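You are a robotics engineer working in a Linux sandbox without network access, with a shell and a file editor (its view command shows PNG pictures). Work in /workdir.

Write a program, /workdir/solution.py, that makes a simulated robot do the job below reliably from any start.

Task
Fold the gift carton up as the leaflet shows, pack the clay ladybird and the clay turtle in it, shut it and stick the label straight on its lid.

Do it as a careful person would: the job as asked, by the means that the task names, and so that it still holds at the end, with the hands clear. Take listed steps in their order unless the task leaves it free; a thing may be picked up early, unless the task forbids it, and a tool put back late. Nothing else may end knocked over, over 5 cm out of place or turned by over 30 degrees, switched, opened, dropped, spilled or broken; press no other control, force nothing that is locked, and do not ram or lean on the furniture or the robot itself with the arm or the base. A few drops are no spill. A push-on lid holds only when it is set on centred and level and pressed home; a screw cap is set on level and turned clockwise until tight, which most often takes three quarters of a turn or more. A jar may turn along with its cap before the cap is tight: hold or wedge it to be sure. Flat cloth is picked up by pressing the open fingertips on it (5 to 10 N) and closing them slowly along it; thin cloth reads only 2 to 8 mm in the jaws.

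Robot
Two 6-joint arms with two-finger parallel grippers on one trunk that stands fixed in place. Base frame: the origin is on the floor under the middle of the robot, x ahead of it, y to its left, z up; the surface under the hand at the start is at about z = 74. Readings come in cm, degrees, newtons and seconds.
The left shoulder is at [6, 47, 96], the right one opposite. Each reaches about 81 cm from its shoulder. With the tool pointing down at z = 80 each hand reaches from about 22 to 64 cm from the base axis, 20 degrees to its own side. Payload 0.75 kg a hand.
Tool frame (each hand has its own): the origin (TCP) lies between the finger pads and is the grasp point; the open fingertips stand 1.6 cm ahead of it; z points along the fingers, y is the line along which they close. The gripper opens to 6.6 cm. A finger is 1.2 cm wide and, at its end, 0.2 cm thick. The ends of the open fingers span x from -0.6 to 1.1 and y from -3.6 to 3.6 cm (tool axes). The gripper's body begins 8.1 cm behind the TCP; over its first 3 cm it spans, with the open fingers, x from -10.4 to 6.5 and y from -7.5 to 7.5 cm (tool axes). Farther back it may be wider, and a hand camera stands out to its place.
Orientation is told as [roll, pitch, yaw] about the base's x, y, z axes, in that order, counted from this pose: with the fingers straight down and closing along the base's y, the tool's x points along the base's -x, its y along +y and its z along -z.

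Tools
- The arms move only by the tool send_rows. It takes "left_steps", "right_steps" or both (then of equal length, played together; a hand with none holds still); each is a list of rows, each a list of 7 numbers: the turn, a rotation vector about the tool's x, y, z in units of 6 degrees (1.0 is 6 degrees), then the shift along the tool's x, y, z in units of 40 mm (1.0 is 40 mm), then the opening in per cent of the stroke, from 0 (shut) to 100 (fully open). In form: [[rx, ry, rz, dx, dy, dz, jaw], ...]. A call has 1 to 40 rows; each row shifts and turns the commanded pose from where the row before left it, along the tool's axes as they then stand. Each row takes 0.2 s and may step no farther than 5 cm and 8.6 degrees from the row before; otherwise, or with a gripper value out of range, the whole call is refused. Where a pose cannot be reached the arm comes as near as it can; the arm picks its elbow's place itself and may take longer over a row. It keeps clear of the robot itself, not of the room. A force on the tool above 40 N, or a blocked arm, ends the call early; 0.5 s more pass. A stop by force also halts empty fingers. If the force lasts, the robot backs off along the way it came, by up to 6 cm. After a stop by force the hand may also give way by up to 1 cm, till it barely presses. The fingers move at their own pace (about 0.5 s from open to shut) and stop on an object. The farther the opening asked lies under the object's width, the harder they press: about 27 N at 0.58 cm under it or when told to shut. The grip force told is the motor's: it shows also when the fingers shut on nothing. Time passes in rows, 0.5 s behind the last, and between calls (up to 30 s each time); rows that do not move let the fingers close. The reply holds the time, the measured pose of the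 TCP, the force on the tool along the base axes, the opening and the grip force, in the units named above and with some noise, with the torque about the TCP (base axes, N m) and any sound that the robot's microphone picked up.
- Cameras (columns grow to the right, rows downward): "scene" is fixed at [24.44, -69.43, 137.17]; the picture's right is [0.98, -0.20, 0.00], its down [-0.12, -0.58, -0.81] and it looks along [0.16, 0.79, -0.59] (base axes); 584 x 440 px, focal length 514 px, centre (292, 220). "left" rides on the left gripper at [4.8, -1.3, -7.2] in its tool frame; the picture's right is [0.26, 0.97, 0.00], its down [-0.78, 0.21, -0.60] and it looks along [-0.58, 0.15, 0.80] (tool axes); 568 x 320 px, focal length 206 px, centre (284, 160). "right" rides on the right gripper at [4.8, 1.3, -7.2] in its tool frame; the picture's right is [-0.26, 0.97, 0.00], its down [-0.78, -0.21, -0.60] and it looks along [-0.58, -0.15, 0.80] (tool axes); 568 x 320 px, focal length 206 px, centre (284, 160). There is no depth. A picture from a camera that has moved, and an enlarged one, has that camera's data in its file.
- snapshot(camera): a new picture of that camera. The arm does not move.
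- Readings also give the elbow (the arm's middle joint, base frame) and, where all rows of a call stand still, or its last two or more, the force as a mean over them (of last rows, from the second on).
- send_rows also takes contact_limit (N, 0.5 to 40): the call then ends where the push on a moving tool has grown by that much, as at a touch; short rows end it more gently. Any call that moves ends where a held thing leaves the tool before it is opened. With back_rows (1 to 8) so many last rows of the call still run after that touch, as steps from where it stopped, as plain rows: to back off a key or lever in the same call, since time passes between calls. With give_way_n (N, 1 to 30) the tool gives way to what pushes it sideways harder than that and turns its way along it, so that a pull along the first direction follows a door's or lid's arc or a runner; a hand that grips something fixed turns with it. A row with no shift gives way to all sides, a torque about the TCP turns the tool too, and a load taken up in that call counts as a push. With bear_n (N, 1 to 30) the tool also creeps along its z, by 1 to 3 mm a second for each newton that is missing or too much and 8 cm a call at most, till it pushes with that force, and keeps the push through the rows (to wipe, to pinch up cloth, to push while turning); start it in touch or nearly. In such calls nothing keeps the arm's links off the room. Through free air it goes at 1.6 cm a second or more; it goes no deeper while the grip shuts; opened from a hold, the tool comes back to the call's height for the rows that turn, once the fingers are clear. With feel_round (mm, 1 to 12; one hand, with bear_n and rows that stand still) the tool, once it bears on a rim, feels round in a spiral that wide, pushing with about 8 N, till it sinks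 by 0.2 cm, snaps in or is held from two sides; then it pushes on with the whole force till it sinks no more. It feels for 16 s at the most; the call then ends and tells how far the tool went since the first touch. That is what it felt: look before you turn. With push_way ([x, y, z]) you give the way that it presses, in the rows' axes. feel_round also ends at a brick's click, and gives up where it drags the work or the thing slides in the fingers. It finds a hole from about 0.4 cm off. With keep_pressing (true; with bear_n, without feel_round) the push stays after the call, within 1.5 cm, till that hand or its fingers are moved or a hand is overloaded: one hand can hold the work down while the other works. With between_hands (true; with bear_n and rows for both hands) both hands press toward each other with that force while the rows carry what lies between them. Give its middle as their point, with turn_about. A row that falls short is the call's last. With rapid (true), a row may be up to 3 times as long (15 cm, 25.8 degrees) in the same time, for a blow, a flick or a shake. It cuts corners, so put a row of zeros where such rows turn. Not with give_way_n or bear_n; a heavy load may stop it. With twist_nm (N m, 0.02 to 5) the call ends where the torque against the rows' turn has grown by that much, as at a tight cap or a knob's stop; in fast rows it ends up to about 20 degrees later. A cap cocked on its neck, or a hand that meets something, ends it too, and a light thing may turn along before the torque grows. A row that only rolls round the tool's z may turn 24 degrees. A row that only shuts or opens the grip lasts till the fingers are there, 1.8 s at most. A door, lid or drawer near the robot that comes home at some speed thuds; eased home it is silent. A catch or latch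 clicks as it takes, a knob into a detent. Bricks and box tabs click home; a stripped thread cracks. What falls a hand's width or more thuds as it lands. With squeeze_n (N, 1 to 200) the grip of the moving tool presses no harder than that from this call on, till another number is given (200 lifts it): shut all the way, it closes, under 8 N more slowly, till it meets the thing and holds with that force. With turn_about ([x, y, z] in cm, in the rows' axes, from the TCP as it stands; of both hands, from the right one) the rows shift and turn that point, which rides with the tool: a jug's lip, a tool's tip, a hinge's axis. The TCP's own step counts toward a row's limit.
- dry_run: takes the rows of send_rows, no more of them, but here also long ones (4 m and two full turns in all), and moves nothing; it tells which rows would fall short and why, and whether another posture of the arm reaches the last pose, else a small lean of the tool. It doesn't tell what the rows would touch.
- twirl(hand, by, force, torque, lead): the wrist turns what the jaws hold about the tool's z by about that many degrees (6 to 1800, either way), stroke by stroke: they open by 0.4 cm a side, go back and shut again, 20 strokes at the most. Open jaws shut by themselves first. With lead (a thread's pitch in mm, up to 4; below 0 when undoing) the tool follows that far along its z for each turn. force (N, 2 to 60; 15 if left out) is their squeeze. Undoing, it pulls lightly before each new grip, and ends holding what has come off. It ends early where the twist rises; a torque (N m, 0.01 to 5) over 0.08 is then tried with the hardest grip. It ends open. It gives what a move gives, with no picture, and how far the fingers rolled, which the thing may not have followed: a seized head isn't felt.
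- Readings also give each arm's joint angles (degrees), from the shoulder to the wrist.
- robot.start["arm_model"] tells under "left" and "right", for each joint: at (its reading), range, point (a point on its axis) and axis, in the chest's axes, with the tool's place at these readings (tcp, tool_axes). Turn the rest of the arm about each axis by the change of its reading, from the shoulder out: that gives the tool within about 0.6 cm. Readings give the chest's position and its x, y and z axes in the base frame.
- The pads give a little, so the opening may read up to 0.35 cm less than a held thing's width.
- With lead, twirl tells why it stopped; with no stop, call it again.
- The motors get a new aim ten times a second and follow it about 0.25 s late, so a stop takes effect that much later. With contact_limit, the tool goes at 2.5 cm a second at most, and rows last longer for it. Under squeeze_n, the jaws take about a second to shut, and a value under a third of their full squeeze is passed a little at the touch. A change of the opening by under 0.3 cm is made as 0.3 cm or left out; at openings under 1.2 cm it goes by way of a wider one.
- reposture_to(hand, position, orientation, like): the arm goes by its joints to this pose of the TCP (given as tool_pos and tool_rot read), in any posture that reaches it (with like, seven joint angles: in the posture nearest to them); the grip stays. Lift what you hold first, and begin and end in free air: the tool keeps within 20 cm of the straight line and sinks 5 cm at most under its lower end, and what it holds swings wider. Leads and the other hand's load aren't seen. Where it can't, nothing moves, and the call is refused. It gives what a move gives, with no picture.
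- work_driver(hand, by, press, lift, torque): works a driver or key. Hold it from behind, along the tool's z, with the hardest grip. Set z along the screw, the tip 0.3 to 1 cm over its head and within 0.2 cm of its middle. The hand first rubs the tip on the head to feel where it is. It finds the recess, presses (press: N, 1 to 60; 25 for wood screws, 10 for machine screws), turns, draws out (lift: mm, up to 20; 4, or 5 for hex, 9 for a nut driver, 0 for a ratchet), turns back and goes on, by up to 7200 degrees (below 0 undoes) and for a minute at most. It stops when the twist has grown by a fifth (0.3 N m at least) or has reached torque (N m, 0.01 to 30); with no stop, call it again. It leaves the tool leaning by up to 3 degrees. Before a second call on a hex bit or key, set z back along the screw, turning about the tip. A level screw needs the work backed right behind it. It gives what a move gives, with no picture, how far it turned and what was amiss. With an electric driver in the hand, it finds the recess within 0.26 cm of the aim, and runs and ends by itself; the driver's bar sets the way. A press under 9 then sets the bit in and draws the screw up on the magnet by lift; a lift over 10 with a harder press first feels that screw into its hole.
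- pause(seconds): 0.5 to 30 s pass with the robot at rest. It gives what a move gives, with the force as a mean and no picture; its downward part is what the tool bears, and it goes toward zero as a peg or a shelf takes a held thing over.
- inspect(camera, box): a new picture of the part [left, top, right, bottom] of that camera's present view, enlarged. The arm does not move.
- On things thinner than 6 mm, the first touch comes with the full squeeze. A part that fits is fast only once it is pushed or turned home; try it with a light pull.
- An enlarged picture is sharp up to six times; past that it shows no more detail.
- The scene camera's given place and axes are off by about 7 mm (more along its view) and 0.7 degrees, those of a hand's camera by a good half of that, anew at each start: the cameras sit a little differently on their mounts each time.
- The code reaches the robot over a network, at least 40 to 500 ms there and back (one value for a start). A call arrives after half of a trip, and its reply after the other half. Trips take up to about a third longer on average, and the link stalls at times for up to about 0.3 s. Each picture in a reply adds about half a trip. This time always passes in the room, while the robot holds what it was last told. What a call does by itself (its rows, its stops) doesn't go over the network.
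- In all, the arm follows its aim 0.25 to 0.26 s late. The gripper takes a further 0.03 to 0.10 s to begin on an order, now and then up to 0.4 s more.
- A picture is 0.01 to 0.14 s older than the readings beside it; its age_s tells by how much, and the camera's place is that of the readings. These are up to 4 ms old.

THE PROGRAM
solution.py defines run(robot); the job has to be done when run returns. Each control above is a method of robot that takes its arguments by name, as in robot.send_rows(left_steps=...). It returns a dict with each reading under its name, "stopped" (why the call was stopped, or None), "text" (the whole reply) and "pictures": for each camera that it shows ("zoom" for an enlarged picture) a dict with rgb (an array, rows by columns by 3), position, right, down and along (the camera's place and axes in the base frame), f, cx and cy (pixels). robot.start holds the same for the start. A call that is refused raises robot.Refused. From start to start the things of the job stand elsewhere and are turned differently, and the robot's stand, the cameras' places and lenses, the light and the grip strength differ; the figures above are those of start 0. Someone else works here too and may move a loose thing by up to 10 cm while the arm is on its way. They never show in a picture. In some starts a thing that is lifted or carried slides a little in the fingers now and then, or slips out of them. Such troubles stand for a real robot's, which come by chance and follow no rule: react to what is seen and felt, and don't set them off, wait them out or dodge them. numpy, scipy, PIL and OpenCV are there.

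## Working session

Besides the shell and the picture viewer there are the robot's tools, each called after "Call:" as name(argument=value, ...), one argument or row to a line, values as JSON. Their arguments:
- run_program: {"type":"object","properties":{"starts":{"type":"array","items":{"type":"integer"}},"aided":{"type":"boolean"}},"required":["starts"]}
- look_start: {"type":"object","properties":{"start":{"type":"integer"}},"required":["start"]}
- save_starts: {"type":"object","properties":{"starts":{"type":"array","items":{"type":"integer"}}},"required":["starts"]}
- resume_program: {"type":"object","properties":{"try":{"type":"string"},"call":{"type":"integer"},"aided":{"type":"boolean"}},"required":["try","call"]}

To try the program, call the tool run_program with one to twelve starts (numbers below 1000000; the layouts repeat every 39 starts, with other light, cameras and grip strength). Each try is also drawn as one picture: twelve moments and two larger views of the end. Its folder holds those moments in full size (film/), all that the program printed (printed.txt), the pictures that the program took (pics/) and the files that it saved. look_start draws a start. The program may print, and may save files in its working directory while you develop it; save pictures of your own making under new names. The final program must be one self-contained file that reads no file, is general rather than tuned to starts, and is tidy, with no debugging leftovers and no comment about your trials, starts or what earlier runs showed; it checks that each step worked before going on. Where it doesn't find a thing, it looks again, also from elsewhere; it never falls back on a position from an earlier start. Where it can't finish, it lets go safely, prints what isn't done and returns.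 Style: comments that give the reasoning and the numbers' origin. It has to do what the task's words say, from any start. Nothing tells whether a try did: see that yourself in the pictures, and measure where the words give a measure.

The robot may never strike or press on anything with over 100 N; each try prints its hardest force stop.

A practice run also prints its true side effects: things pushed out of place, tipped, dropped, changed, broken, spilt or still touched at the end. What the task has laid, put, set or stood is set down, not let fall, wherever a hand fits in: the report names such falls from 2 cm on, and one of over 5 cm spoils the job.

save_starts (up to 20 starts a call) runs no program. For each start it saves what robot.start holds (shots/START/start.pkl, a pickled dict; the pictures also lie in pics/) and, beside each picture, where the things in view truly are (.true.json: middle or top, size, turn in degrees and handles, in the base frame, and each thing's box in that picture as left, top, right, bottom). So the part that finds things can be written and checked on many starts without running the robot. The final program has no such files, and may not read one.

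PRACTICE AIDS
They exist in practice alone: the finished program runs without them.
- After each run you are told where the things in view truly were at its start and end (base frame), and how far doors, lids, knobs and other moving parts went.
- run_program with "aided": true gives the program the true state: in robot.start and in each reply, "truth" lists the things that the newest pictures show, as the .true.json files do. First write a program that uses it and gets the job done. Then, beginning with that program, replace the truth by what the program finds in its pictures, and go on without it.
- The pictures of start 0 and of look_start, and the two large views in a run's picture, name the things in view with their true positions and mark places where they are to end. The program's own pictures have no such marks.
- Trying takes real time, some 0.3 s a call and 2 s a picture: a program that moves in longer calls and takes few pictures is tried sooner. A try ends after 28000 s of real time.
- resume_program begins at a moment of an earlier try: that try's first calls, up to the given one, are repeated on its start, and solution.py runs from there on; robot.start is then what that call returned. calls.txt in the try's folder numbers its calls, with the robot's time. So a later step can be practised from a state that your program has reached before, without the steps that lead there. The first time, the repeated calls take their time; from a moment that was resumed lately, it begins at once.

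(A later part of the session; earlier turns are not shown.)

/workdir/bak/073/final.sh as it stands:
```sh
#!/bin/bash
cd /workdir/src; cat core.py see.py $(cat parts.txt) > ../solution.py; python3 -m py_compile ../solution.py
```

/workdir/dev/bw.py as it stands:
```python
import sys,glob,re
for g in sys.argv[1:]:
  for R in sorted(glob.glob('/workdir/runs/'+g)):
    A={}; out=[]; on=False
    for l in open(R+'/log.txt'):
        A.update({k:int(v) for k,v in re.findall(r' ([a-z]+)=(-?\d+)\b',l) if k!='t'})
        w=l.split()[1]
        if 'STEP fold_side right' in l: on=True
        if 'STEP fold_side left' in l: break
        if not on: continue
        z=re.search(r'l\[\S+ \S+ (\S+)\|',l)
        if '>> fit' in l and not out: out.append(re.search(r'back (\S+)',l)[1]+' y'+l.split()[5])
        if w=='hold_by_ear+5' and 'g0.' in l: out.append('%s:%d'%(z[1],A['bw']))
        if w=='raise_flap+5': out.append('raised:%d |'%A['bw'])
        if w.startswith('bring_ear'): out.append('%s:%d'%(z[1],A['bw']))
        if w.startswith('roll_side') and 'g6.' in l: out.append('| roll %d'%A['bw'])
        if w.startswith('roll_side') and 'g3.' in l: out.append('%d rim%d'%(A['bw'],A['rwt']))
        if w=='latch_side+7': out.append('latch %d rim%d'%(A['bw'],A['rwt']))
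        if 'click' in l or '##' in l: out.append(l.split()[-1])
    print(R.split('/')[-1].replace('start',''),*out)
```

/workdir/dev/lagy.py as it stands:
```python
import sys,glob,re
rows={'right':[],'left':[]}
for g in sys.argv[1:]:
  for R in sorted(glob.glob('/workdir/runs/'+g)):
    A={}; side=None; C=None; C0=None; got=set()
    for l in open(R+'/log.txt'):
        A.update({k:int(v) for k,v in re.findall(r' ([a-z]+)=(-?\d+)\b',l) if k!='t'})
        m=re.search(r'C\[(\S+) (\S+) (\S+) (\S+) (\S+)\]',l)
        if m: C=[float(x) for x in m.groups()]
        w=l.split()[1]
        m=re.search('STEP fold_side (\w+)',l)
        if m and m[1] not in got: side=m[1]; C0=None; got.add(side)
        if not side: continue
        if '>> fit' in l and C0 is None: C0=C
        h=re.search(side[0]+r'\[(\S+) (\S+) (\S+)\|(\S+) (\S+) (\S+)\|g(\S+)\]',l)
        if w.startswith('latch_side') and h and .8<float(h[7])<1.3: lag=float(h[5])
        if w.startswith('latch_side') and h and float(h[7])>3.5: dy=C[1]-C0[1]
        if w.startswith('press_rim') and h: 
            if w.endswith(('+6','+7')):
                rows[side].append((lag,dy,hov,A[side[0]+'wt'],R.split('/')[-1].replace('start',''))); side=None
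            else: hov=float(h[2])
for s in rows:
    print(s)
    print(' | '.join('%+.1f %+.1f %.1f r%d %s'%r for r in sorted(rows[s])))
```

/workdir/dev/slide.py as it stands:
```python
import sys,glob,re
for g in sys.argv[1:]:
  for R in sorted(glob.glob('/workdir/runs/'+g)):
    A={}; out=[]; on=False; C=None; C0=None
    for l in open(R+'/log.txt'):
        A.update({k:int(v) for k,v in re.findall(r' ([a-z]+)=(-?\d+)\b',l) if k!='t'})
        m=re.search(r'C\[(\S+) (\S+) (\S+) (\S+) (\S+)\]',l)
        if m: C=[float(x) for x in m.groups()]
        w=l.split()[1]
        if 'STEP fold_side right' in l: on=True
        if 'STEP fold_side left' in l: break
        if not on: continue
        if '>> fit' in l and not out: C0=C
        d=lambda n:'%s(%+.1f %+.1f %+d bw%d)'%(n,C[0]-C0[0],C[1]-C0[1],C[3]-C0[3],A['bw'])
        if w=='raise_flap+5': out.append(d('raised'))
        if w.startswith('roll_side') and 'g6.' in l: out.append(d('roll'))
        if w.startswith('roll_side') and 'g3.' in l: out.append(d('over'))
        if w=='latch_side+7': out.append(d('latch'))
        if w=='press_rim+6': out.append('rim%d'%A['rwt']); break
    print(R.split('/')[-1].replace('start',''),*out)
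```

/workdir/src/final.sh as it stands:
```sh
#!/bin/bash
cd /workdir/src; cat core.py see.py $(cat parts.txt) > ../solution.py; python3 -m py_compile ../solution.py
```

```bash
cd /workdir && cp runs/073_start78/solution.py solution.py; python3 dev/bw.py '079*' | cut -c1-150; python3 dev/slide.py '079*'; python3 dev/lagy.py '079*' 2>/dev/null; grep -c "##" runs/079*/log.txt; mkdir -p bak/079 && cp src/*.py src/*.sh src/parts.txt bak/079/
```

```text
079_27 79/77 y13.7 3.3:78 raised:84 | | roll 86 86 rim92 latch 86 rim76 click
079_30 82/79 y0.3 3.1:80 raised:81 | | roll 81 81 rim89 latch 81 rim79 click
079_34 82/80 y3.2 2.9:80 raised:82 | | roll 85 85 rim91 latch 85 rim80 click
079_52 80/78 y13.7 3.2:78 raised:82 | | roll 87 88 rim93 latch 89 rim78 click
079_56 80/78 y13.8 3.4:78 raised:83 | | roll 85 86 rim93 latch 87 rim77 click
079_57 80/78 y1.0 3.2:78 raised:82 | | roll 87 87 rim94 click latch 88 rim80
079_58 80/79 y0.3 3.3:79 raised:82 | | roll 87 87 rim94 latch 87 rim80 click
079_59 78/76 y14.0 3.3:76 raised:82 | | roll 85 85 rim93 latch 86 rim78 click
079_62 82/80 y0.4 3.2:80 raised:81 | | roll 86 86 rim91 latch 86 rim78 click
079_63 80/79 y7.4 3.3:79 raised:83 | | roll 86 86 rim94 latch 86 rim79 click
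079_72 80/79 y2.1 3.1:79 raised:82 | | roll 85 85 rim93 click latch 88 rim81
079_98 81/79 y13.8 3.0:79 raised:83 | | roll 85 85 rim92 latch 86 rim78 click
079_27 raised(-0.5 +0.6 -5 bw84) roll(-0.9 +0.9 -7 bw86) over(-0.9 +0.9 -7 bw86) latch(-0.5 -0.1 -2 bw86)
079_30 raised(-0.7 +0.9 -4 bw81) roll(-1.2 +1.2 -5 bw81) over(-1.2 +1.2 -5 bw81) latch(-1.3 +0.0 +0 bw81)
079_34 raised(-1.1 +1.3 -9 bw82) roll(-1.9 +1.9 -11 bw85) over(-1.9 +1.9 -11 bw85) latch(-1.7 -0.1 -2 bw85)
079_52 raised(-0.4 +1.0 -4 bw82) roll(-0.7 +1.2 -5 bw87) over(-0.7 +1.2 -5 bw88) latch(-0.6 +0.0 -1 bw89)
079_56 raised(-0.2 +0.4 -2 bw83) roll(-0.5 +0.5 -4 bw85) over(-0.5 +0.5 -4 bw86) latch(-0.2 -0.1 +0 bw87)
079_57 raised(-0.7 +0.9 -6 bw82) roll(-1.3 +1.4 -8 bw87) over(-1.3 +1.4 -8 bw87) latch(-1.3 +0.0 -1 bw88)
079_58 raised(-0.7 +0.8 -5 bw82) roll(-1.4 +1.4 -7 bw87) over(-1.4 +1.4 -7 bw87) latch(-1.5 +0.0 -1 bw87)
079_59 raised(-0.2 +0.6 -4 bw82) roll(-0.6 +0.9 -6 bw85) over(-0.6 +0.9 -6 bw85) latch(-0.5 -0.3 -2 bw86)
079_62 raised(-0.6 +1.1 -7 bw81) roll(-1.4 +1.6 -10 bw86) over(-1.4 +1.6 -10 bw86) latch(-1.4 +0.0 -3 bw86)
079_63 raised(-0.8 +1.1 -6 bw83) roll(-1.3 +1.5 -9 bw86) over(-1.3 +1.5 -9 bw86) latch(-1.1 +0.1 -3 bw86)
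079_72 raised(-0.8 +1.1 -5 bw82) roll(-1.6 +1.7 -7 bw85) over(-1.6 +1.7 -7 bw85) latch(-1.6 +0.2 -1 bw88)
079_98 raised(-0.3 +0.6 -4 bw83) roll(-0.9 +1.0 -8 bw85) over(-0.9 +1.0 -8 bw85) latch(-0.5 -0.1 -2 bw86)
runs/079_start27/log.txt:1
runs/079_start30/log.txt:1
runs/079_start34/log.txt:1
runs/079_start52/log.txt:1
runs/079_start56/log.txt:1
runs/079_start57/log.txt:1
runs/079_start58/log.txt:1
runs/079_start59/log.txt:1
runs/079_start62/log.txt:1
runs/079_start63/log.txt:1
runs/079_start72/log.txt:1
runs/079_start98/log.txt:1
```

```bash
cd /workdir && src/final.sh && wc -l solution.py && awk 'length>120' solution.py; python3 -m pyflakes solution.py 2>&1 | head; grep -nE -i "truth|DBG|debug|trial|earlier|open\(|pickle|start [0-9]|runs? |tried|showed|TODO" solution.py | cut -c1-170; diff solution.py runs/073_start78/solution.py | grep -c '^[<>]'
```

```text
1995 solution.py
python3.13: No module named pyflakes
216:        """A roll that runs out of its range waits at its end rather than jump to the other one."""
830:                for trial in (best + step, best - step):
831:                    value = score(trial)
833:                        best, top = trial, value
1105:        """Each step begins with a fresh look and leaves out what is done, so it can simply be tried again."""
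44
```

```bash
cd /workdir && cat src/animals.py src/lid.py
```

```text
# ---------------------------------------------------------------------------------------------
# The animals
# ---------------------------------------------------------------------------------------------

# Balls (middle from the fingertips, radius) round the gripper's camera, the bracket opposite, its rail and its fingers.
HAND_BALLS = [((4.7, 0, -9.8), 2.5), ((-9, 0, -13), 3.5)]
HAND_BALLS += [((0, s * y, z), radius) for s in (1, -1)
               for y, z, radius in ((6, -10.6, 3), (4.5, -5, 1.8), (3.7, -2, 1))]
SEATS = {"ladybird": -2.6, "turtle": 2.6}  # side by side: y from the middle of the floor


def seek_animal(bench, name):
    """Looks from close above, first where the animal was last seen or the scene camera sees it, then all over."""
    def clues():
        yield bench.animals.get(name)
        yield find_animal(bench.hands.look("scene"), name)[0]
        for x, y in ((45, 28), (33, 33), (45, 42), (33, 50), (50, 14), (35, 12)):
            yield find_animal(bench.view_of("left", vec(x, y, BOARD), 34), name)[0]

    for clue in clues():
        for _ in range(2):
            if clue:
                by_lid = bench.carton.angles["back"] > 25 and abs(bench.carton.frame.local(clue.origin)[1]) < 18
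                clue, whole = find_animal(bench.view_of("left", clue.origin, 34 if by_lid else 24), name)
                if whole:
                    bench.animals[name] = clue
                    return clue
    raise Failed(f"the {name} was not found")


def room_for_hand(bench, pose):
    """How near the gripper's body comes to the carton, or to the 3 cm that the robot keeps from its stand."""
    edges = [np.linspace(solid, np.roll(solid, 1, 0), 5).reshape(-1, 3) for solid in bench.carton.solids()]
    card = bench.carton.frame.point(np.concatenate(edges))
    room = []
    for middle, radius in HAND_BALLS:
        p = pose.p + pose.R @ middle
        room += [np.hypot(max(p[0] - STAND_FACE, 0), max(p[2] - STAND_TOP, 0)) - radius - 3,
                 np.linalg.norm(card - p, axis=1).min() - radius]
    return min(room)


def animal_grip(bench, name):
    """The (yaw, lean) nearest to square across the animal at which the arm reaches and the hand has room."""
    animal, arm = bench.animals[name], bench.hands.arms["left"]
    other = next(place for key, place in bench.animals.items() if key != name)

    def cost(choice):
        turn, lean = choice
        pose = Pose(animal.point((0, 0, 0.4)), upright(animal.yaw + turn, lean))
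        if not (arm.reaches(pose, False) and arm.reaches(pose.shifted(7 * UP), False)):
            return 1e6
        beside = min(np.linalg.norm(pose.p + s * 3.5 * pose.R[:, 1] - other.origin) for s in (1, -1)) - 3.2
        return abs((turn + 90) % 180 - 90) + 1.5 * abs(lean - 18) + 0.05 * abs((animal.yaw + turn + 180) % 360 - 180) \
            - 40 * min(room_for_hand(bench, pose), 0) - 40 * min(beside, 0)

    turn, lean = min(((half + skew, lean) for half in (0, 180) for skew in range(-45, 46, 15)
                      for lean in (18, 8, 28, 0, 36)), key=cost)
    return animal.yaw + turn, lean


def pick_up(bench, name):
    """Takes an animal with 5 N, for clay; returns its width in the jaws."""
    hands, animal = bench.hands, bench.animals[name]
    R = upright(*animal_grip(bench, name))
    hands.swing({"left": Pose(animal.point((0, 0, 7.4)), R, STROKE)})
    closer, _ = find_animal(hands.look("left"), name)
    bench.animals[name] = closer or animal
    require(closer and np.linalg.norm(closer.origin - animal.origin) < 1.2, f"the {name} was moved")
    grip = Pose(closer.point((0, 0, 0.4)), R, STROKE)
    hands.settle({"left": grip.shifted(3 * UP)})
    hands.move({"left": grip}, speed=5)
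    width = hands.jaws("left", 0, squeeze=5)
    require(width > 2.5, f"the jaws missed the {name}")
    hands.arms["left"].rest = grip.opened(0)
    hands.move({"left": grip.opened(0).shifted(3 * UP)})
    return width


def set_down(bench, name, pose, width):
    hands = bench.hands
    hands.move({"left": pose}, speed=4)
    require(hands.pose("left").gap > 2, f"the {name} slipped out")
    hands.arms["left"].rest = None
    hands.jaws("left", min(width + 0.9, STROKE))
    hands.move({"left": hands.goal("left").shifted(5 * UP)})


def in_the_way(bench, point):
    """Under the left flap at the working place, or where the left hand's body sweeps low beside it."""
    x, y, _ = bench.place.local(point)
    return -12 < x < 8.5 and y < 31 or -14 < x < 13 and y < 25


def clear_the_way(bench, name):
    if not (in_the_way(bench, bench.animals[name].origin) and in_the_way(bench, seek_animal(bench, name).origin)):
        return
    other = next(place for key, place in bench.animals.items() if key != name)
    width = pick_up(bench, name)
    arm = bench.hands.arms["left"]
    spots = [Pose(bench.place.point((x, y, 0.5)), rot_z(turn) @ arm.goal.R)
             for turn in (0, 30, -30, 60, -60) for x, y in ((15, 28), (13, 35), (20, 22), (5, 36))]
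    there = max(spots, key=lambda spot: min(np.linalg.norm(spot.p - other.origin), 9) + 9 * arm.reaches(spot))
    bench.hands.swing({"left": there.shifted(3 * UP)}, speed=12)
    set_down(bench, name, there, width)
    bench.animals[name] = Frame(*there.p[:2], 0)
    bench.hands.move({"left": there.shifted(10 * UP).opened(STROKE)})


def put_in(bench, name, y):
    """Returns where the animal is seen to lie afterwards."""
    hands, frame = bench.hands, bench.carton.frame
    width = pick_up(bench, name)
    # Low as far as the box, then just over its 6.2 cm wall.
    R = upright(0)
    here = hands.goal("left")
    aside = 25 - frame.local(here.p)[1]
    if aside > 0:  # the hand's body would hit the lid as it turns; an animal that slipped may lie behind a wall
        here = here.shifted(4.4 * UP * (aside > 15))
        hands.move({"left": [here, here.shifted(aside * frame.R[:, 1])]})
    hands.swing({"left": frame.pose((3, 25, 3.5), R)}, speed=12)
    hands.move({"left": [frame.pose(point, R) for point in ((-1, 14, 7.6), (-1, y, 7.6), (0.2, y, 4.5))]}, speed=10)
    set_down(bench, name, frame.pose((0.3, y, 0.7), R), width)
    hands.move({"left": frame.pose((-1.5, y, 10), R, STROKE)}, hold=2)
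    animal, _ = find_animal(hands.look("left"), name)
    bench.animals[name] = animal or frame
    hands.move({"left": frame.pose((-2, 18, 11), R, STROKE)}, speed=14)
    return animal


def pack(bench, name):
    frame, y = bench.survey(["lid"]).frame, SEATS[name]

    def is_seated(animal):
        return animal and np.linalg.norm(frame.local(animal.origin) - (0.3, y, 0)) < 2

    require(is_seated(seek_animal(bench, name)) or is_seated(put_in(bench, name, y)), f"the {name} is not in its place")


# ---------------------------------------------------------------------------------------------
# Step 6: the lid's tuck flap and wings
# ---------------------------------------------------------------------------------------------

def anchor_grip(carton, hand, gap=0.0, out=0.0, push=0.0):
    """On a double wall, leaning far towards the robot to leave the lid to the other hand."""
    back = vec(-sin(44), 0, cos(44))
    return carton.frame.pose(vec(0.6, 7.97 * SIDE[hand], 4.1) + out * back, tool(back, (-1, 0, 0)), gap, -push * UP)


def anchor(bench, hand):
    grip = partial(anchor_grip, bench.survey(["lid"]), hand)
    bench.hands.swing({hand: grip(STROKE, 6).shifted(vec(0, 7 * SIDE[hand], 2))})
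    bench.glance(hand)
    bench.take_hold(hand, grip, 0.5)
    bench.hands.move({hand: grip(push=12)})


def weigh_anchor(bench, hand):
    grip = partial(anchor_grip, bench.carton, hand)
    bench.hands.move({hand: [grip(), grip(2.5), grip(2.5, 5), grip(2.5, 6).shifted(vec(0, 9 * SIDE[hand], 2))]})


def bend_tuck(bench):
    """Only half way: the flap's spring against the front wall is all that will keep the lid shut."""
    hands, carton = bench.hands, bench.carton

    def held(angle, gap=0.0, out=0.0):
        bent = carton.folded({"tuck": angle})
        up = bent.place("tuck")[0][:, 0]
        back = cos(10) * vec(0, 1, 0) + sin(10) * up
        return carton.frame.pose(bent.spot("tuck", 24.3, 4.8) + out * back, tool(back, up), gap)

    hands.swing({"left": held(0, 6, 9)})
    hands.move({"left": held(0, 6)})
    require(hands.jaws("left", 0) > ONE_CARD, "the jaws missed the tuck flap")
    hands.move({"left": [held(angle) for angle in (20, 40, 60, 80, 95, 106)]}, speed=5)
    hands.move({"left": [held(90), held(70), held(52), held(52, 3), held(52, 3, 10)]}, speed=6)
    bench.fold({"tuck": 52})


def bend_wing(bench, hand):
    """The lid's hinge is no stiffer than the wing's crease: so first in a grip, then swept and pinched like an ear."""
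    hands, carton = bench.hands, bench.carton
    s, wing = SIDE[hand], hand + " wing"

    def held(angle, gap=0.0, out=0.0):
        # Flat while the hand passes the forearm's line, steeper where it comes over the other hand.
        R = aim(-s * (90 - angle), np.interp(angle, (55, 92), (68, 52)))
        return carton.frame.pose(carton.folded({wing: angle}).spot(wing, 16.2, s * 10.4) - out * R[:, 2], R, gap)

    def at(angle, gap=0.0, off=-0.2, out=0.0):
        point = carton.folded({wing: angle}).spot(wing, 15.8, s * 10.5, off) + vec(0, s * out, 0)
        return finger(carton.frame, point, aim(-90 * s, 60), gap, (-1, 0, 0))

    def pinch(gap, y):
        return finger(carton.frame, carton.spot("lid", 15.8, s * y, -0.15), aim(-90 * s, 60), gap, (1, 0, 0))

    hands.swing({hand: held(0, 5, 6)}, cocked=[hand])
    if carton.angles[wing] < 25:
        hands.move({hand: held(0, 5)})
        require(hands.jaws(hand, 0) > ONE_CARD, f"the jaws missed the {wing}")
        hands.move({hand: [held(angle) for angle in (20, 40, 60, 75, 92)]}, speed=5)
        hands.move({hand: [held(70), held(48), held(48, 2.5), held(48, 2.5, 4.5)]})
        bench.fold({wing: 48})
    hands.move({hand: [at(20, out=4), at(20), at(55, 0.5, 0), at(75, 3), at(90, 5.5), at(110, 5.5), at(130, 5)]},
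               speed=5)
    hands.move({hand: [pinch(2.8, 4.6), pinch(0.9, 4.2)]}, speed=3)
    if crease_flat(bench, hand):
        bench.fold({wing: 100})
    hands.move({hand: [at(130, 5), at(100, 5.5, -0.4), at(95, 5.5, -0.4, 8)]}, speed=6)


def bend_flaps(bench, hand):
    other, wing = OTHER[hand], hand + " wing"
    anchor(bench, other)
    if hand == "left" and bench.carton.angles["tuck"] < 25:
        bend_tuck(bench)
    for _ in range(2):
        if bench.carton.angles[wing] < 90:
            bend_wing(bench, hand)
    if hand == "right":
        # The last chance to move the box by a wall, to where the lid is shut and the label goes on.
        there = Carton(label_place(bench), bench.carton.angles)
        bench.hands.move({"right": bench.hands.goal("right").shifted(vec(0, -4, 6))})
        bench.hands.move({"left": [anchor_grip(bench.carton, "left"), anchor_grip(there, "left")]}, speed=4)
        bench.carton = there
    weigh_anchor(bench, other)
    angles = bench.survey(["lid", "tuck"]).angles
    require(angles["tuck"] >= 25 and angles[wing] >= 90, "a flap of the lid is not bent")


# ---------------------------------------------------------------------------------------------
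# Step 7: shutting the lid
# ---------------------------------------------------------------------------------------------

def tuck_in(bench):
    """The open jaws straddle the fold between lid and tuck flap and take it down. Its two sides' pushes add up to
    one straight down, so the box needs no holding. From 106 degrees on, the flap gets in behind the front wall."""
    hands, carton, frame = bench.hands, bench.carton, bench.carton.frame

    def on_tuck(lid, tuck, off=0.0, gap=4.0):
        point = carton.folded({"lid": lid, "tuck": tuck}).spot("tuck", 23.5, 0, -0.15 - off)
        return finger(frame, point, rot_y(25) @ aim(-90, 35), gap, (-1, 0, 0))

    def straddle(lid, tuck, down_tuck, down_lid):
        bent = carton.folded({"lid": lid, "tuck": tuck})
        front, rear = bent.spot("tuck", 20.3 + down_tuck, 0, -0.15), bent.spot("lid", 20.3 - down_lid, 0, -0.15)
        span = rear - front
        R = rot_y(-atan2(span[2], span[0])) @ aim(-90, np.interp(lid, (0, 60), (35, 18)))
        return frame.pose((front + rear) / 2, R, np.linalg.norm(span))

    start = max(carton.angles["lid"] - 4, 0)  # the picture's angle may be that much too high
    ready = on_tuck(start, 52, 4)
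    hands.swing({"left": ready.shifted(vec(0, 12, 0))})
    hands.settle({"left": ready})
    bench.glance("right")
    hands.move({"left": [on_tuck(start, 52), on_tuck(max(start, 5), 70), on_tuck(max(start, 15), 82, gap=5.2),
                         straddle(max(start, 25), 94, 3.2, 4.8)]}, speed=3)
    boost = np.zeros(3)  # what the soft arm gives under the creases' push
    for lid, tuck, *grip in ((34, 97, 3.2, 5.2), (43, 105, 3.2, 5.5), (47, 116, 3.2, 5.7), (51, 120, 3.2, 5.8),
                             (62, 119, 3.1, 5.8), (71, 114, 2.9, 5.5), (77, 106, 2.2, 5.5)):
        boost = np.clip(0.3 * boost - 0.7 * hands.lag("left"), -1, 1)
        hands.move({"left": straddle(lid, tuck, *grip).shifted(boost)}, speed=3, hold=1)
        if lid < 50:
            frame = Sight([hands.look("right")]).placed(bench.fold({"lid": lid, "tuck": tuck}), 0.3).frame
            bench.carton = Carton(frame, bench.carton.angles)


def shut_lid(bench):
    hands, angles = bench.hands, bench.survey(["lid", "tuck"]).angles

    def on_lid(lid, push=0.0, off=0.0):
        point = bench.carton.folded({"lid": lid}).spot("lid", 15.5, 0, -0.2 - off)
        R = rot_y(np.interp(lid, (72, 90), (-12, 0))) @ aim(-90, 15)
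        return finger(bench.carton.frame, point, R, STROKE, (1, 0, 0), -push * UP)

    # Once it has been down, a free lid springs back to about 50 degrees; it stays lower only with its flap inside.
    if angles["lid"] < 40:
        tuck_in(bench)
    elif angles["tuck"] < 75:
        raise Failed("the tuck flap is outside, and the lid's crease is too slack to bend it against")
    else:
        hands.swing({"left": on_lid(78, off=9)})
    hands.move({"left": on_lid(78, 4)}, speed=4)
    hands.move({"left": [on_lid(90, 4), on_lid(90, 16)]}, speed=3, hold=3)
    hands.move({"left": [on_lid(90), on_lid(90, off=8)]}, speed=4)
    bench.fold({"lid": 91, "tuck": 89})
    require(bench.survey(["lid"]).angles["lid"] > 84, "the lid did not stay shut")
    bench.fold({"lid": 91.5})


# ---------------------------------------------------------------------------------------------
# Step 8: the label
# ---------------------------------------------------------------------------------------------

FEEDER_TOP, LID_TOP = 7.5, 6.0  # above the board
LABEL_ON_LID = vec(0, -2.0, LID_TOP)  # as the leaflet's view from above has it: upright, 2 cm right of the middle
PINCH_BEHIND = 2.4  # the label is pinched this far behind its middle, where it overhangs the feeder


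def label_place(bench):
    """Far enough out, and turned to the right arm, for the hand that brings the label to clear the stand."""
    return Frame(39, np.clip(bench.place.y, 5, 12.5), 10)


def label_tool(pitch):
    """Jaws above and below a label that slopes down so much; the hand comes from 55 degrees to the right."""
    return rot_y(pitch) @ tool((-cos(55), -sin(55), 0), (-sin(55), cos(55), 0))


def seek_label(bench):
    """The label's place on its feeder, from close above."""
    top = Frame(42, -25, 0, lift=FEEDER_TOP)

    def found_in(camera):
        found = find_label(camera, top, (22, 32))
        return None if found is None else Frame(*top.point((*found[:2], 0))[:2], found[2], lift=FEEDER_TOP)

    for x, y in ((43, -27), (43, -18), (43, -36), (52, -22), (52, -33), (33, -27), (43, -45)):
        clue = found_in(bench.view_of("right", vec(x, y, BOARD + FEEDER_TOP), 28))
        label = clue and found_in(bench.view_of("right", clue.origin, 19))
        if label:
            return label
    raise Failed("the label was not found")


def peel_label(bench, label):
    hands = bench.hands

    def pinch(pitch, x=-PINCH_BEHIND, z=0.0, gap=0.0):
        return label.pose((x, 0, z), label_tool(pitch), gap)

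    hands.swing({"right": pinch(30, -6, 6, 3)}, cocked=["right"])
    hands.settle({"right": pinch(24, -5, 0.3, 3)})
    hands.move({"right": [pinch(20, z=0.2, gap=3), pinch(20, gap=1)]}, speed=3)
    hands.jaws("right", 0)
    # Up in an arc round the far end, which peels the glue instead of shearing it.
    arm = LABEL[0, 0] + PINCH_BEHIND
    arc = [pinch(max(angle, 20), LABEL[0, 0] - arm * cos(angle), arm * sin(angle)) for angle in (10, 25, 40)]
    hands.move({"right": arc + [pinch(35, -1, 7)]}, speed=2.5)


def stick_label(bench):
    hands = bench.hands
    frame = bench.survey().frame
    if np.any(abs(frame.numbers - label_place(bench).numbers)[:3] > (2.5, 4, 9)):
        frame = drag(bench, LID_TOP, label_place(bench)).frame

    def view():
        return frame.pose((3, 0, 19), aim(-100, 15), STROKE)

    def dab(x, y=0.0, up=0.0, push=0.0):
        return frame.pose(LABEL_ON_LID + (x, y, up), aim(-100, 30), 0, -push * UP)

    def bring(pitch, x, up, gap=0.0, out=0.0):
        pinched = rot_z(-slip[2]) @ vec(-PINCH_BEHIND - slip[0], -slip[1], 0) + vec(PINCH_BEHIND - out, 0, 0)
        R = rot_y(pitch) @ rot_z(-slip[2]) @ label_tool(0)
        return finger(frame, LABEL_ON_LID + (x, 0, up) + rot_y(pitch) @ pinched, R, gap, -UP)

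    slip = np.zeros(3)  # the label's (x, y, yaw) in the jaws, from where it was pinched
    peel_label(bench, seek_label(bench))
    hands.swing({"left": view()})
    bench.glance("left")
    hands.settle({"right": [bring(30, -1.7, 7).shifted(vec(0, -10, 0)), bring(28, -1.7, 4.3)]})
    # The free label droops by 5 degrees.
    plane = Frame(frame.x, frame.y, frame.yaw, 28 + 5)
    plane.origin = hands.pose("right").p + plane.R @ vec(PINCH_BEHIND, 0, 0)
    seen = find_label(hands.look("left"), plane, (8, 8))
    # Where the label does not show, the jaws tell whether it is there: empty ones read exactly 0.
    require(seen is not None or hands.pose("right").gap > 0, "the label is not in the jaws")
    if seen is not None:
        slip[:] = np.where(abs(seen) > (0.3, 0.3, 1.5), seen, 0)  # less than that is the picture's error
    # Far end first; the left fingertip holds that while the lower finger slides off the glue.
    hands.move({"right": [bring(28, -1.7, 4.3), bring(26, -1.7, 2.5), bring(26, -2.1, 1.2)]}, speed=2)
    hands.move({"left": [dab(2.7, up=2.5), dab(2.7, up=0.2), dab(2.7, push=5)]}, speed=5)
    hands.move({"right": [bring(26, -2.1, 1.2, 1.2), bring(26, -2.1, 1.2, 1.2, 2.5)]}, speed=2)
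    hands.move({"right": bring(30, -2.1, 4, 3, 3).shifted(vec(0, -5, 0))})
    for x, y in ((2.5, 0), (0, 0), (-2.5, 0), (-2.9, 1.6), (-2.9, -1.6), (0, -1.6), (0, 1.6), (2.9, 1.6), (2.9, -1.6)):
        hands.move({"left": [hands.goal("left").shifted(1.2 * UP), dab(x, y, 1.2), dab(x, y, 0.1), dab(x, y, push=9)]},
                   speed=4, hold=3)
    hands.move({"left": [hands.goal("left").shifted(2 * UP), view()]}, hold=2)


def check_label(bench):
    bench.back_off()
    carton = bench.survey(["lid"])
    frame = carton.frame
    bench.hands.swing({"left": frame.pose((1, 0, 19), aim(-100, 15), STROKE)})
    lid = Frame(frame.x, frame.y, frame.yaw, -2.5)
    lid.origin = frame.point(LABEL_ON_LID)
    seen = find_label(bench.hands.look("left"), lid, (10, 10))
    if carton.angles["lid"] < 84 or seen is None or np.any(abs(seen) > (1, 2, 5)):
        raise Failed("the label is not straight on a shut lid")


# ---------------------------------------------------------------------------------------------
# The job
# ---------------------------------------------------------------------------------------------

def take_stock(bench):
    frame = calibrate(bench.hands)
    bench.carton = Carton(frame)
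    # 35.5 cm out, the hands fit between carton and stand; within these y both arms reach across it.
    bench.place = Frame(35.5, np.interp(frame.y, (-1.5, 11.5, 15.5), (0, 13, 14.5)), 0)
    bench.survey()
    for name in ANIMALS:
        seek_animal(bench, name)


STEPS = [
    ("find the things", take_stock),
    ("move the ladybird out of the way", clear_the_way, "ladybird"),
    ("move the turtle out of the way", clear_the_way, "turtle"),
    ("fold up the front and back wall", fold_walls),
    ("fold in the left ears", fold_ears, "left"),
    ("fold in the right ears", fold_ears, "right"),
    ("fold the right side wall", fold_side, "right"),
    ("fold the left side wall", fold_side, "left"),
    ("pack the ladybird", pack, "ladybird"),
    ("pack the turtle", pack, "turtle"),
    ("bend the tuck flap and the left wing", bend_flaps, "left"),
    ("bend the right wing", bend_flaps, "right"),
    ("shut the lid", shut_lid),
    ("stick the label on", stick_label),
    ("see that the label is straight", check_label)]


def run(robot):
    bench = Bench(robot)
    for index, (_, step, *arguments) in enumerate(STEPS):
        try:
            bench.attempt(step, *arguments)
        except Failed as failure:
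            bench.back_off()
            print(f"Stopped: {failure}. Not done: {', '.join(text for text, *_ in STEPS[index:])}.")
            return
    print("Done.")
```

```bash
cd /workdir; tail -3 solution.py
```

```text
            print(f"Stopped: {failure}. Not done: {', '.join(text for text, *_ in STEPS[index:])}.")
            return
    print("Done.")
```

Call:
run_program(
  starts=[91,93,95,97,99,101,103,105,107,109,112,113],
)

```text
start 91: the program ran to its end; ended at 987 s after 368 calls; force stops 0; side effects: none; picture: runs/080_start91/film.png
truly, at the start (base frame, cm): gift carton middle [33.8, 13.2, 74.7], turned -91.0 degrees; clay ladybird middle [52.2, 50.5, 75.5], turned 93.0 degrees; gift carton inside top [34.2, 13.2, 74.9], turned -91.0 degrees; clay turtle middle [31.9, 43.8, 75.5], turned -57.0 degrees; label middle [44.1, -18.9, 82.1], turned -91.0 degrees; gift carton right front ear middle [26.0, 3.2, 74.7], turned to -0.0 degrees (shut 90.0, open 0.0); gift carton right outer wall middle [33.7, 1.9, 74.7], turned to 0.0 degrees (shut 90.0, open 0.0); gift carton right wall top middle [33.7, -1.3, 74.7], turned to -0.0 degrees (shut 90.0, open 0.0); gift carton right inner wall middle [33.7, -4.5, 74.7], turned to -0.0 degrees (shut 90.0, open 0.0); gift carton front wall middle [26.0, 13.3, 74.7], turned to 0.0 degrees (shut 90.0, open 0.0); gift carton right back ear middle [41.4, 3.1, 74.7], turned to 0.0 degrees (shut 90.0, open 0.0); gift carton left inner wall middle [34.0, 31.0, 74.7], turned to -0.0 degrees (shut 90.0, open 0.0); gift carton back wall middle [41.7, 13.2, 74.7], turned to -0.0 degrees (shut 90.0, open 0.0); blue craft board middle [41.3, 13.2, 74.3], turned -91.0 degrees; gift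 carton left wall top middle [34.0, 27.8, 74.7], turned to -0.0 degrees (shut 90.0, open 0.0); gift carton right lid wing middle [49.3, 3.8, 74.7], turned to 0.0 degrees (shut 90.0, open 0.0)
truly, at the end (base frame, cm): gift carton inside top [39.1, 13.4, 74.9], turned -79.0 degrees; label middle [39.2, 11.1, 80.6], turned -78.0 degrees; gift carton lid middle [38.7, 13.3, 80.4], turned to 91.5 degrees (shut 90.0, open 0.0); gift carton left wall top middle [37.1, 21.2, 80.6], turned to 93.7 degrees (shut 90.0, open 0.0); gift carton right wall top middle [40.2, 5.5, 80.6], turned to 94.0 degrees (shut 90.0, open 0.0); gift carton back wall middle [43.4, 14.3, 77.7], turned to 91.3 degrees (shut 90.0, open 0.0); gift carton right lid wing middle [40.1, 6.7, 78.3], turned to 100.9 degrees (shut 90.0, open 0.0); gift carton tuck flap middle [34.1, 12.4, 77.6], turned to 88.1 degrees (shut 90.0, open 0.0); gift carton front wall middle [33.8, 12.4, 77.7], turned to 89.2 degrees (shut 90.0, open 0.0); gift carton left inner wall middle [37.2, 20.8, 77.7], turned to 85.6 degrees (shut 90.0, open 0.0); gift carton right inner wall middle [40.1, 5.8, 77.7], turned to 85.2 degrees (shut 90.0, open 0.0); gift carton right outer wall middle [40.3, 5.1, 77.7], turned to 89.6 degrees (shut 90.0, open 0.0); blue craft board middle [41.3, 13.2, 74.3], turned -91.0 degrees; label feeder middle [48.6, -18.9, 78.3], turned -91.0 degrees; leaflet middle [76.3, 10.3, 87.3], turned -89.0 degrees
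truly, parts that move: gift carton right front ear turns from 90 (shut) to 0 (open) degrees: -0 at the start, -1.2 to 172 on the way, 90 at the end; gift carton right outer wall turns from 90 (shut) to 0 (open) degrees: 0 at the start, -5.1 to 90.5 on the way, 89.6 at the end; gift carton right wall top turns from 90 (shut) to 0 (open) degrees: -0 at the start, -0 to 95.6 on the way, 94 at the end; gift carton right inner wall turns from 90 (shut) to 0 (open) degrees: -0 at the start, -0 to 110.4 on the way, 85.2 at the end; gift carton front wall turns from 90 (shut) to 0 (open) degrees: 0 at the start, 0 to 140.1 on the way, 89.2 at the end; gift carton right back ear turns from 90 (shut) to 0 (open) degrees: 0 at the start, 0 to 172 on the way, 90.1 at the end; gift carton left inner wall turns from 90 (shut) to 0 (open) degrees: -0 at the start, -0 to 108.3 on the way, 85.6 at the end; gift carton back wall turns from 90 (shut) to 0 (open) degrees: -0 at the start, -0 to 134.7 on the way, 91.3 at the end
Done.

start 93: the program ran to its end; ended at 912 s after 360 calls; force stops 0; side effects: none; picture: runs/080_start93/film.png
truly, at the start (base frame, cm): gift carton middle [28.8, -5.2, 74.7], turned -90.0 degrees; clay ladybird middle [31.1, 19.8, 75.5], turned 59.0 degrees; gift carton inside top [29.2, -5.2, 74.9], turned -90.0 degrees; clay turtle middle [49.0, 25.5, 75.5], turned 128.0 degrees; label middle [39.4, -37.2, 82.1], turned -90.0 degrees; gift carton left wall top middle [28.8, 9.4, 74.7], turned to -0.0 degrees (shut 90.0, open 0.0); gift carton left inner wall middle [28.8, 12.6, 74.7], turned to -0.0 degrees (shut 90.0, open 0.0); gift carton left back ear middle [36.5, 5.0, 74.7], turned to 0.0 degrees (shut 90.0, open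 0.0); gift carton left outer wall middle [28.8, 6.1, 74.7], turned to 0.0 degrees (shut 90.0, open 0.0); gift carton left lid wing middle [44.3, 4.2, 74.7], turned to 0.0 degrees (shut 90.0, open 0.0); gift carton right outer wall middle [28.8, -16.5, 74.7], turned to 0.0 degrees (shut 90.0, open 0.0); gift carton left front ear middle [21.1, 4.9, 74.7], turned to -0.0 degrees (shut 90.0, open 0.0); gift carton right back ear middle [36.5, -15.3, 74.7], turned to 0.0 degrees (shut 90.0, open 0.0); gift carton right wall top middle [28.8, -19.8, 74.7], turned to -0.0 degrees (shut 90.0, open 0.0); gift carton right inner wall middle [28.9, -23.0, 74.7], turned to -0.0 degrees (shut 90.0, open 0.0); gift carton back wall middle [36.7, -5.2, 74.7], turned to -0.0 degrees (shut 90.0, open 0.0)
truly, at the end (base frame, cm): gift carton inside top [39.3, 5.6, 74.9], turned -82.0 degrees; label middle [39.0, 3.4, 80.6], turned -82.0 degrees; gift carton lid middle [38.9, 5.5, 80.4], turned to 91.5 degrees (shut 90.0, open 0.0); gift carton left wall top middle [37.7, 13.4, 80.6], turned to 94.3 degrees (shut 90.0, open 0.0); gift carton right wall top middle [40.0, -2.4, 80.6], turned to 94.0 degrees (shut 90.0, open 0.0); gift carton back wall middle [43.6, 6.2, 77.7], turned to 91.3 degrees (shut 90.0, open 0.0); gift carton right lid wing middle [40.0, -1.2, 78.3], turned to 100.6 degrees (shut 90.0, open 0.0); gift carton tuck flap middle [34.3, 4.8, 77.6], turned to 88.1 degrees (shut 90.0, open 0.0); gift carton front wall middle [34.0, 4.8, 77.7], turned to 89.1 degrees (shut 90.0, open 0.0); gift carton left inner wall middle [37.7, 13.1, 77.7], turned to 85.0 degrees (shut 90.0, open 0.0); gift carton right inner wall middle [40.0, -2.0, 77.7], turned to 85.3 degrees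 (shut 90.0, open 0.0); gift carton left outer wall middle [37.6, 13.8, 77.7], turned to 89.6 degrees (shut 90.0, open 0.0); gift carton right outer wall middle [40.1, -2.7, 77.7], turned to 89.6 degrees (shut 90.0, open 0.0); blue craft board middle [36.2, -5.1, 74.3], turned -90.0 degrees; label feeder middle [44.0, -37.1, 78.3], turned -90.0 degrees; leaflet middle [72.0, -13.0, 87.3], turned -92.0 degrees
truly, parts that move: gift carton left wall top turns from 90 (shut) to 0 (open) degrees: -0 at the start, -0 to 98.6 on the way, 94.3 at the end; gift carton left inner wall turns from 90 (shut) to 0 (open) degrees: -0 at the start, -0 to 109.3 on the way, 85 at the end; gift carton left back ear turns from 90 (shut) to 0 (open) degrees: 0 at the start, -1.3 to 172 on the way, 89.4 at the end; gift carton left outer wall turns from 90 (shut) to 0 (open) degrees: 0 at the start, -1.2 to 90.4 on the way, 89.6 at the end; gift carton left lid wing turns from 90 (shut) to 0 (open) degrees: 0 at the start, -3.8 to 172 on the way, 101 at the end; gift carton right outer wall turns from 90 (shut) to 0 (open) degrees: 0 at the start, -4.9 to 90.7 on the way, 89.6 at the end; gift carton left front ear turns from 90 (shut) to 0 (open) degrees: -0 at the start, -6.7 to 172 on the way, 89.4 at the end; gift carton right back ear turns from 90 (shut) to 0 (open) degrees: 0 at the start, -3.8 to 172 on the way, 90 at the end
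Done.

start 95: the program ran to its end; ended at 910 s after 361 calls; force stops 0; side effects: none; picture: runs/080_start95/film.png
truly, at the start (base frame, cm): gift carton middle [34.0, 13.0, 74.7], turned -90.0 degrees; clay ladybird middle [54.4, 37.9, 75.5], turned -155.0 degrees; gift carton inside top [34.4, 13.0, 74.9], turned -90.0 degrees; clay turtle middle [51.2, 29.2, 75.5], turned -142.0 degrees; label middle [44.5, -19.0, 82.1], turned -90.0 degrees; gift carton right inner wall middle [34.0, -4.8, 74.7], turned to -0.0 degrees (shut 90.0, open 0.0); gift carton right wall top middle [34.0, -1.6, 74.7], turned to -0.0 degrees (shut 90.0, open 0.0); gift carton right outer wall middle [34.0, 1.7, 74.7], turned to 0.0 degrees (shut 90.0, open 0.0); gift carton right back ear middle [41.7, 2.9, 74.7], turned to 0.0 degrees (shut 90.0, open 0.0); gift carton right front ear middle [26.3, 2.9, 74.7], turned to -0.0 degrees (shut 90.0, open 0.0); gift carton right lid wing middle [49.5, 3.7, 74.7], turned to 0.0 degrees (shut 90.0, open 0.0); label feeder middle [49.1, -19.0, 78.3], turned -90.0 degrees; gift carton back wall middle [41.9, 13.0, 74.7], turned to -0.0 degrees (shut 90.0, open 0.0); blue craft board middle [41.5, 13.0, 74.3], turned -90.0 degrees; gift carton front wall middle [26.2, 13.0, 74.7], turned to 0.0 degrees (shut 90.0, open 0.0); gift carton lid middle [49.5, 13.0, 74.7], turned to -0.0 degrees (shut 90.0, open 0.0)
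truly, at the end (base frame, cm): gift carton inside top [39.0, 13.1, 74.9], turned -80.0 degrees; label middle [38.9, 10.9, 80.6], turned -81.0 degrees; gift carton lid middle [38.6, 13.1, 80.4], turned to 91.5 degrees (shut 90.0, open 0.0); gift carton right wall top middle [40.0, 5.2, 80.6], turned to 94.1 degrees (shut 90.0, open 0.0); gift carton left wall top middle [37.3, 21.0, 80.6], turned to 93.9 degrees (shut 90.0, open 0.0); gift carton back wall middle [43.4, 13.9, 77.7], turned to 91.3 degrees (shut 90.0, open 0.0); gift carton left lid wing middle [37.6, 19.8, 78.3], turned to 100.8 degrees (shut 90.0, open 0.0); gift carton right lid wing middle [39.9, 6.4, 78.3], turned to 100.4 degrees (shut 90.0, open 0.0); gift carton tuck flap middle [34.0, 12.3, 77.6], turned to 88.1 degrees (shut 90.0, open 0.0); gift carton front wall middle [33.8, 12.2, 77.7], turned to 89.1 degrees (shut 90.0, open 0.0); gift carton right inner wall middle [39.9, 5.5, 77.7], turned to 85.2 degrees (shut 90.0, open 0.0); gift carton left inner wall middle [37.3, 20.6, 77.7], turned to 85.4 degrees (shut 90.0, open 0.0); gift carton right outer wall middle [40.0, 4.8, 77.7], turned to 89.6 degrees (shut 90.0, open 0.0); gift carton left outer wall middle [37.2, 21.3, 77.7], turned to 89.6 degrees (shut 90.0, open 0.0); blue craft board middle [41.4, 13.0, 74.3], turned -90.0 degrees; label feeder middle [49.1, -19.0, 78.3], turned -90.0 degrees
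truly, parts that move: gift carton right inner wall turns from 90 (shut) to 0 (open) degrees: -0 at the start, -0 to 109.9 on the way, 85.2 at the end; gift carton right wall top turns from 90 (shut) to 0 (open) degrees: -0 at the start, -0 to 95.6 on the way, 94.1 at the end; gift carton right outer wall turns from 90 (shut) to 0 (open) degrees: 0 at the start, -4.7 to 90.7 on the way, 89.6 at the end; gift carton right back ear turns from 90 (shut) to 0 (open) degrees: 0 at the start, -0.8 to 172 on the way, 89.4 at the end; gift carton right front ear turns from 90 (shut) to 0 (open) degrees: -0 at the start, -1.2 to 172 on the way, 89.4 at the end; gift carton right lid wing turns from 90 (shut) to 0 (open) degrees: 0 at the start, -3.7 to 172 on the way, 100.4 at the end; gift carton back wall turns from 90 (shut) to 0 (open) degrees: -0 at the start, -0 to 135.8 on the way, 91.3 at the end; gift carton front wall turns from 90 (shut) to 0 (open) degrees: 0 at the start, 0 to 140.3 on the way, 89.1 at the end
Done.

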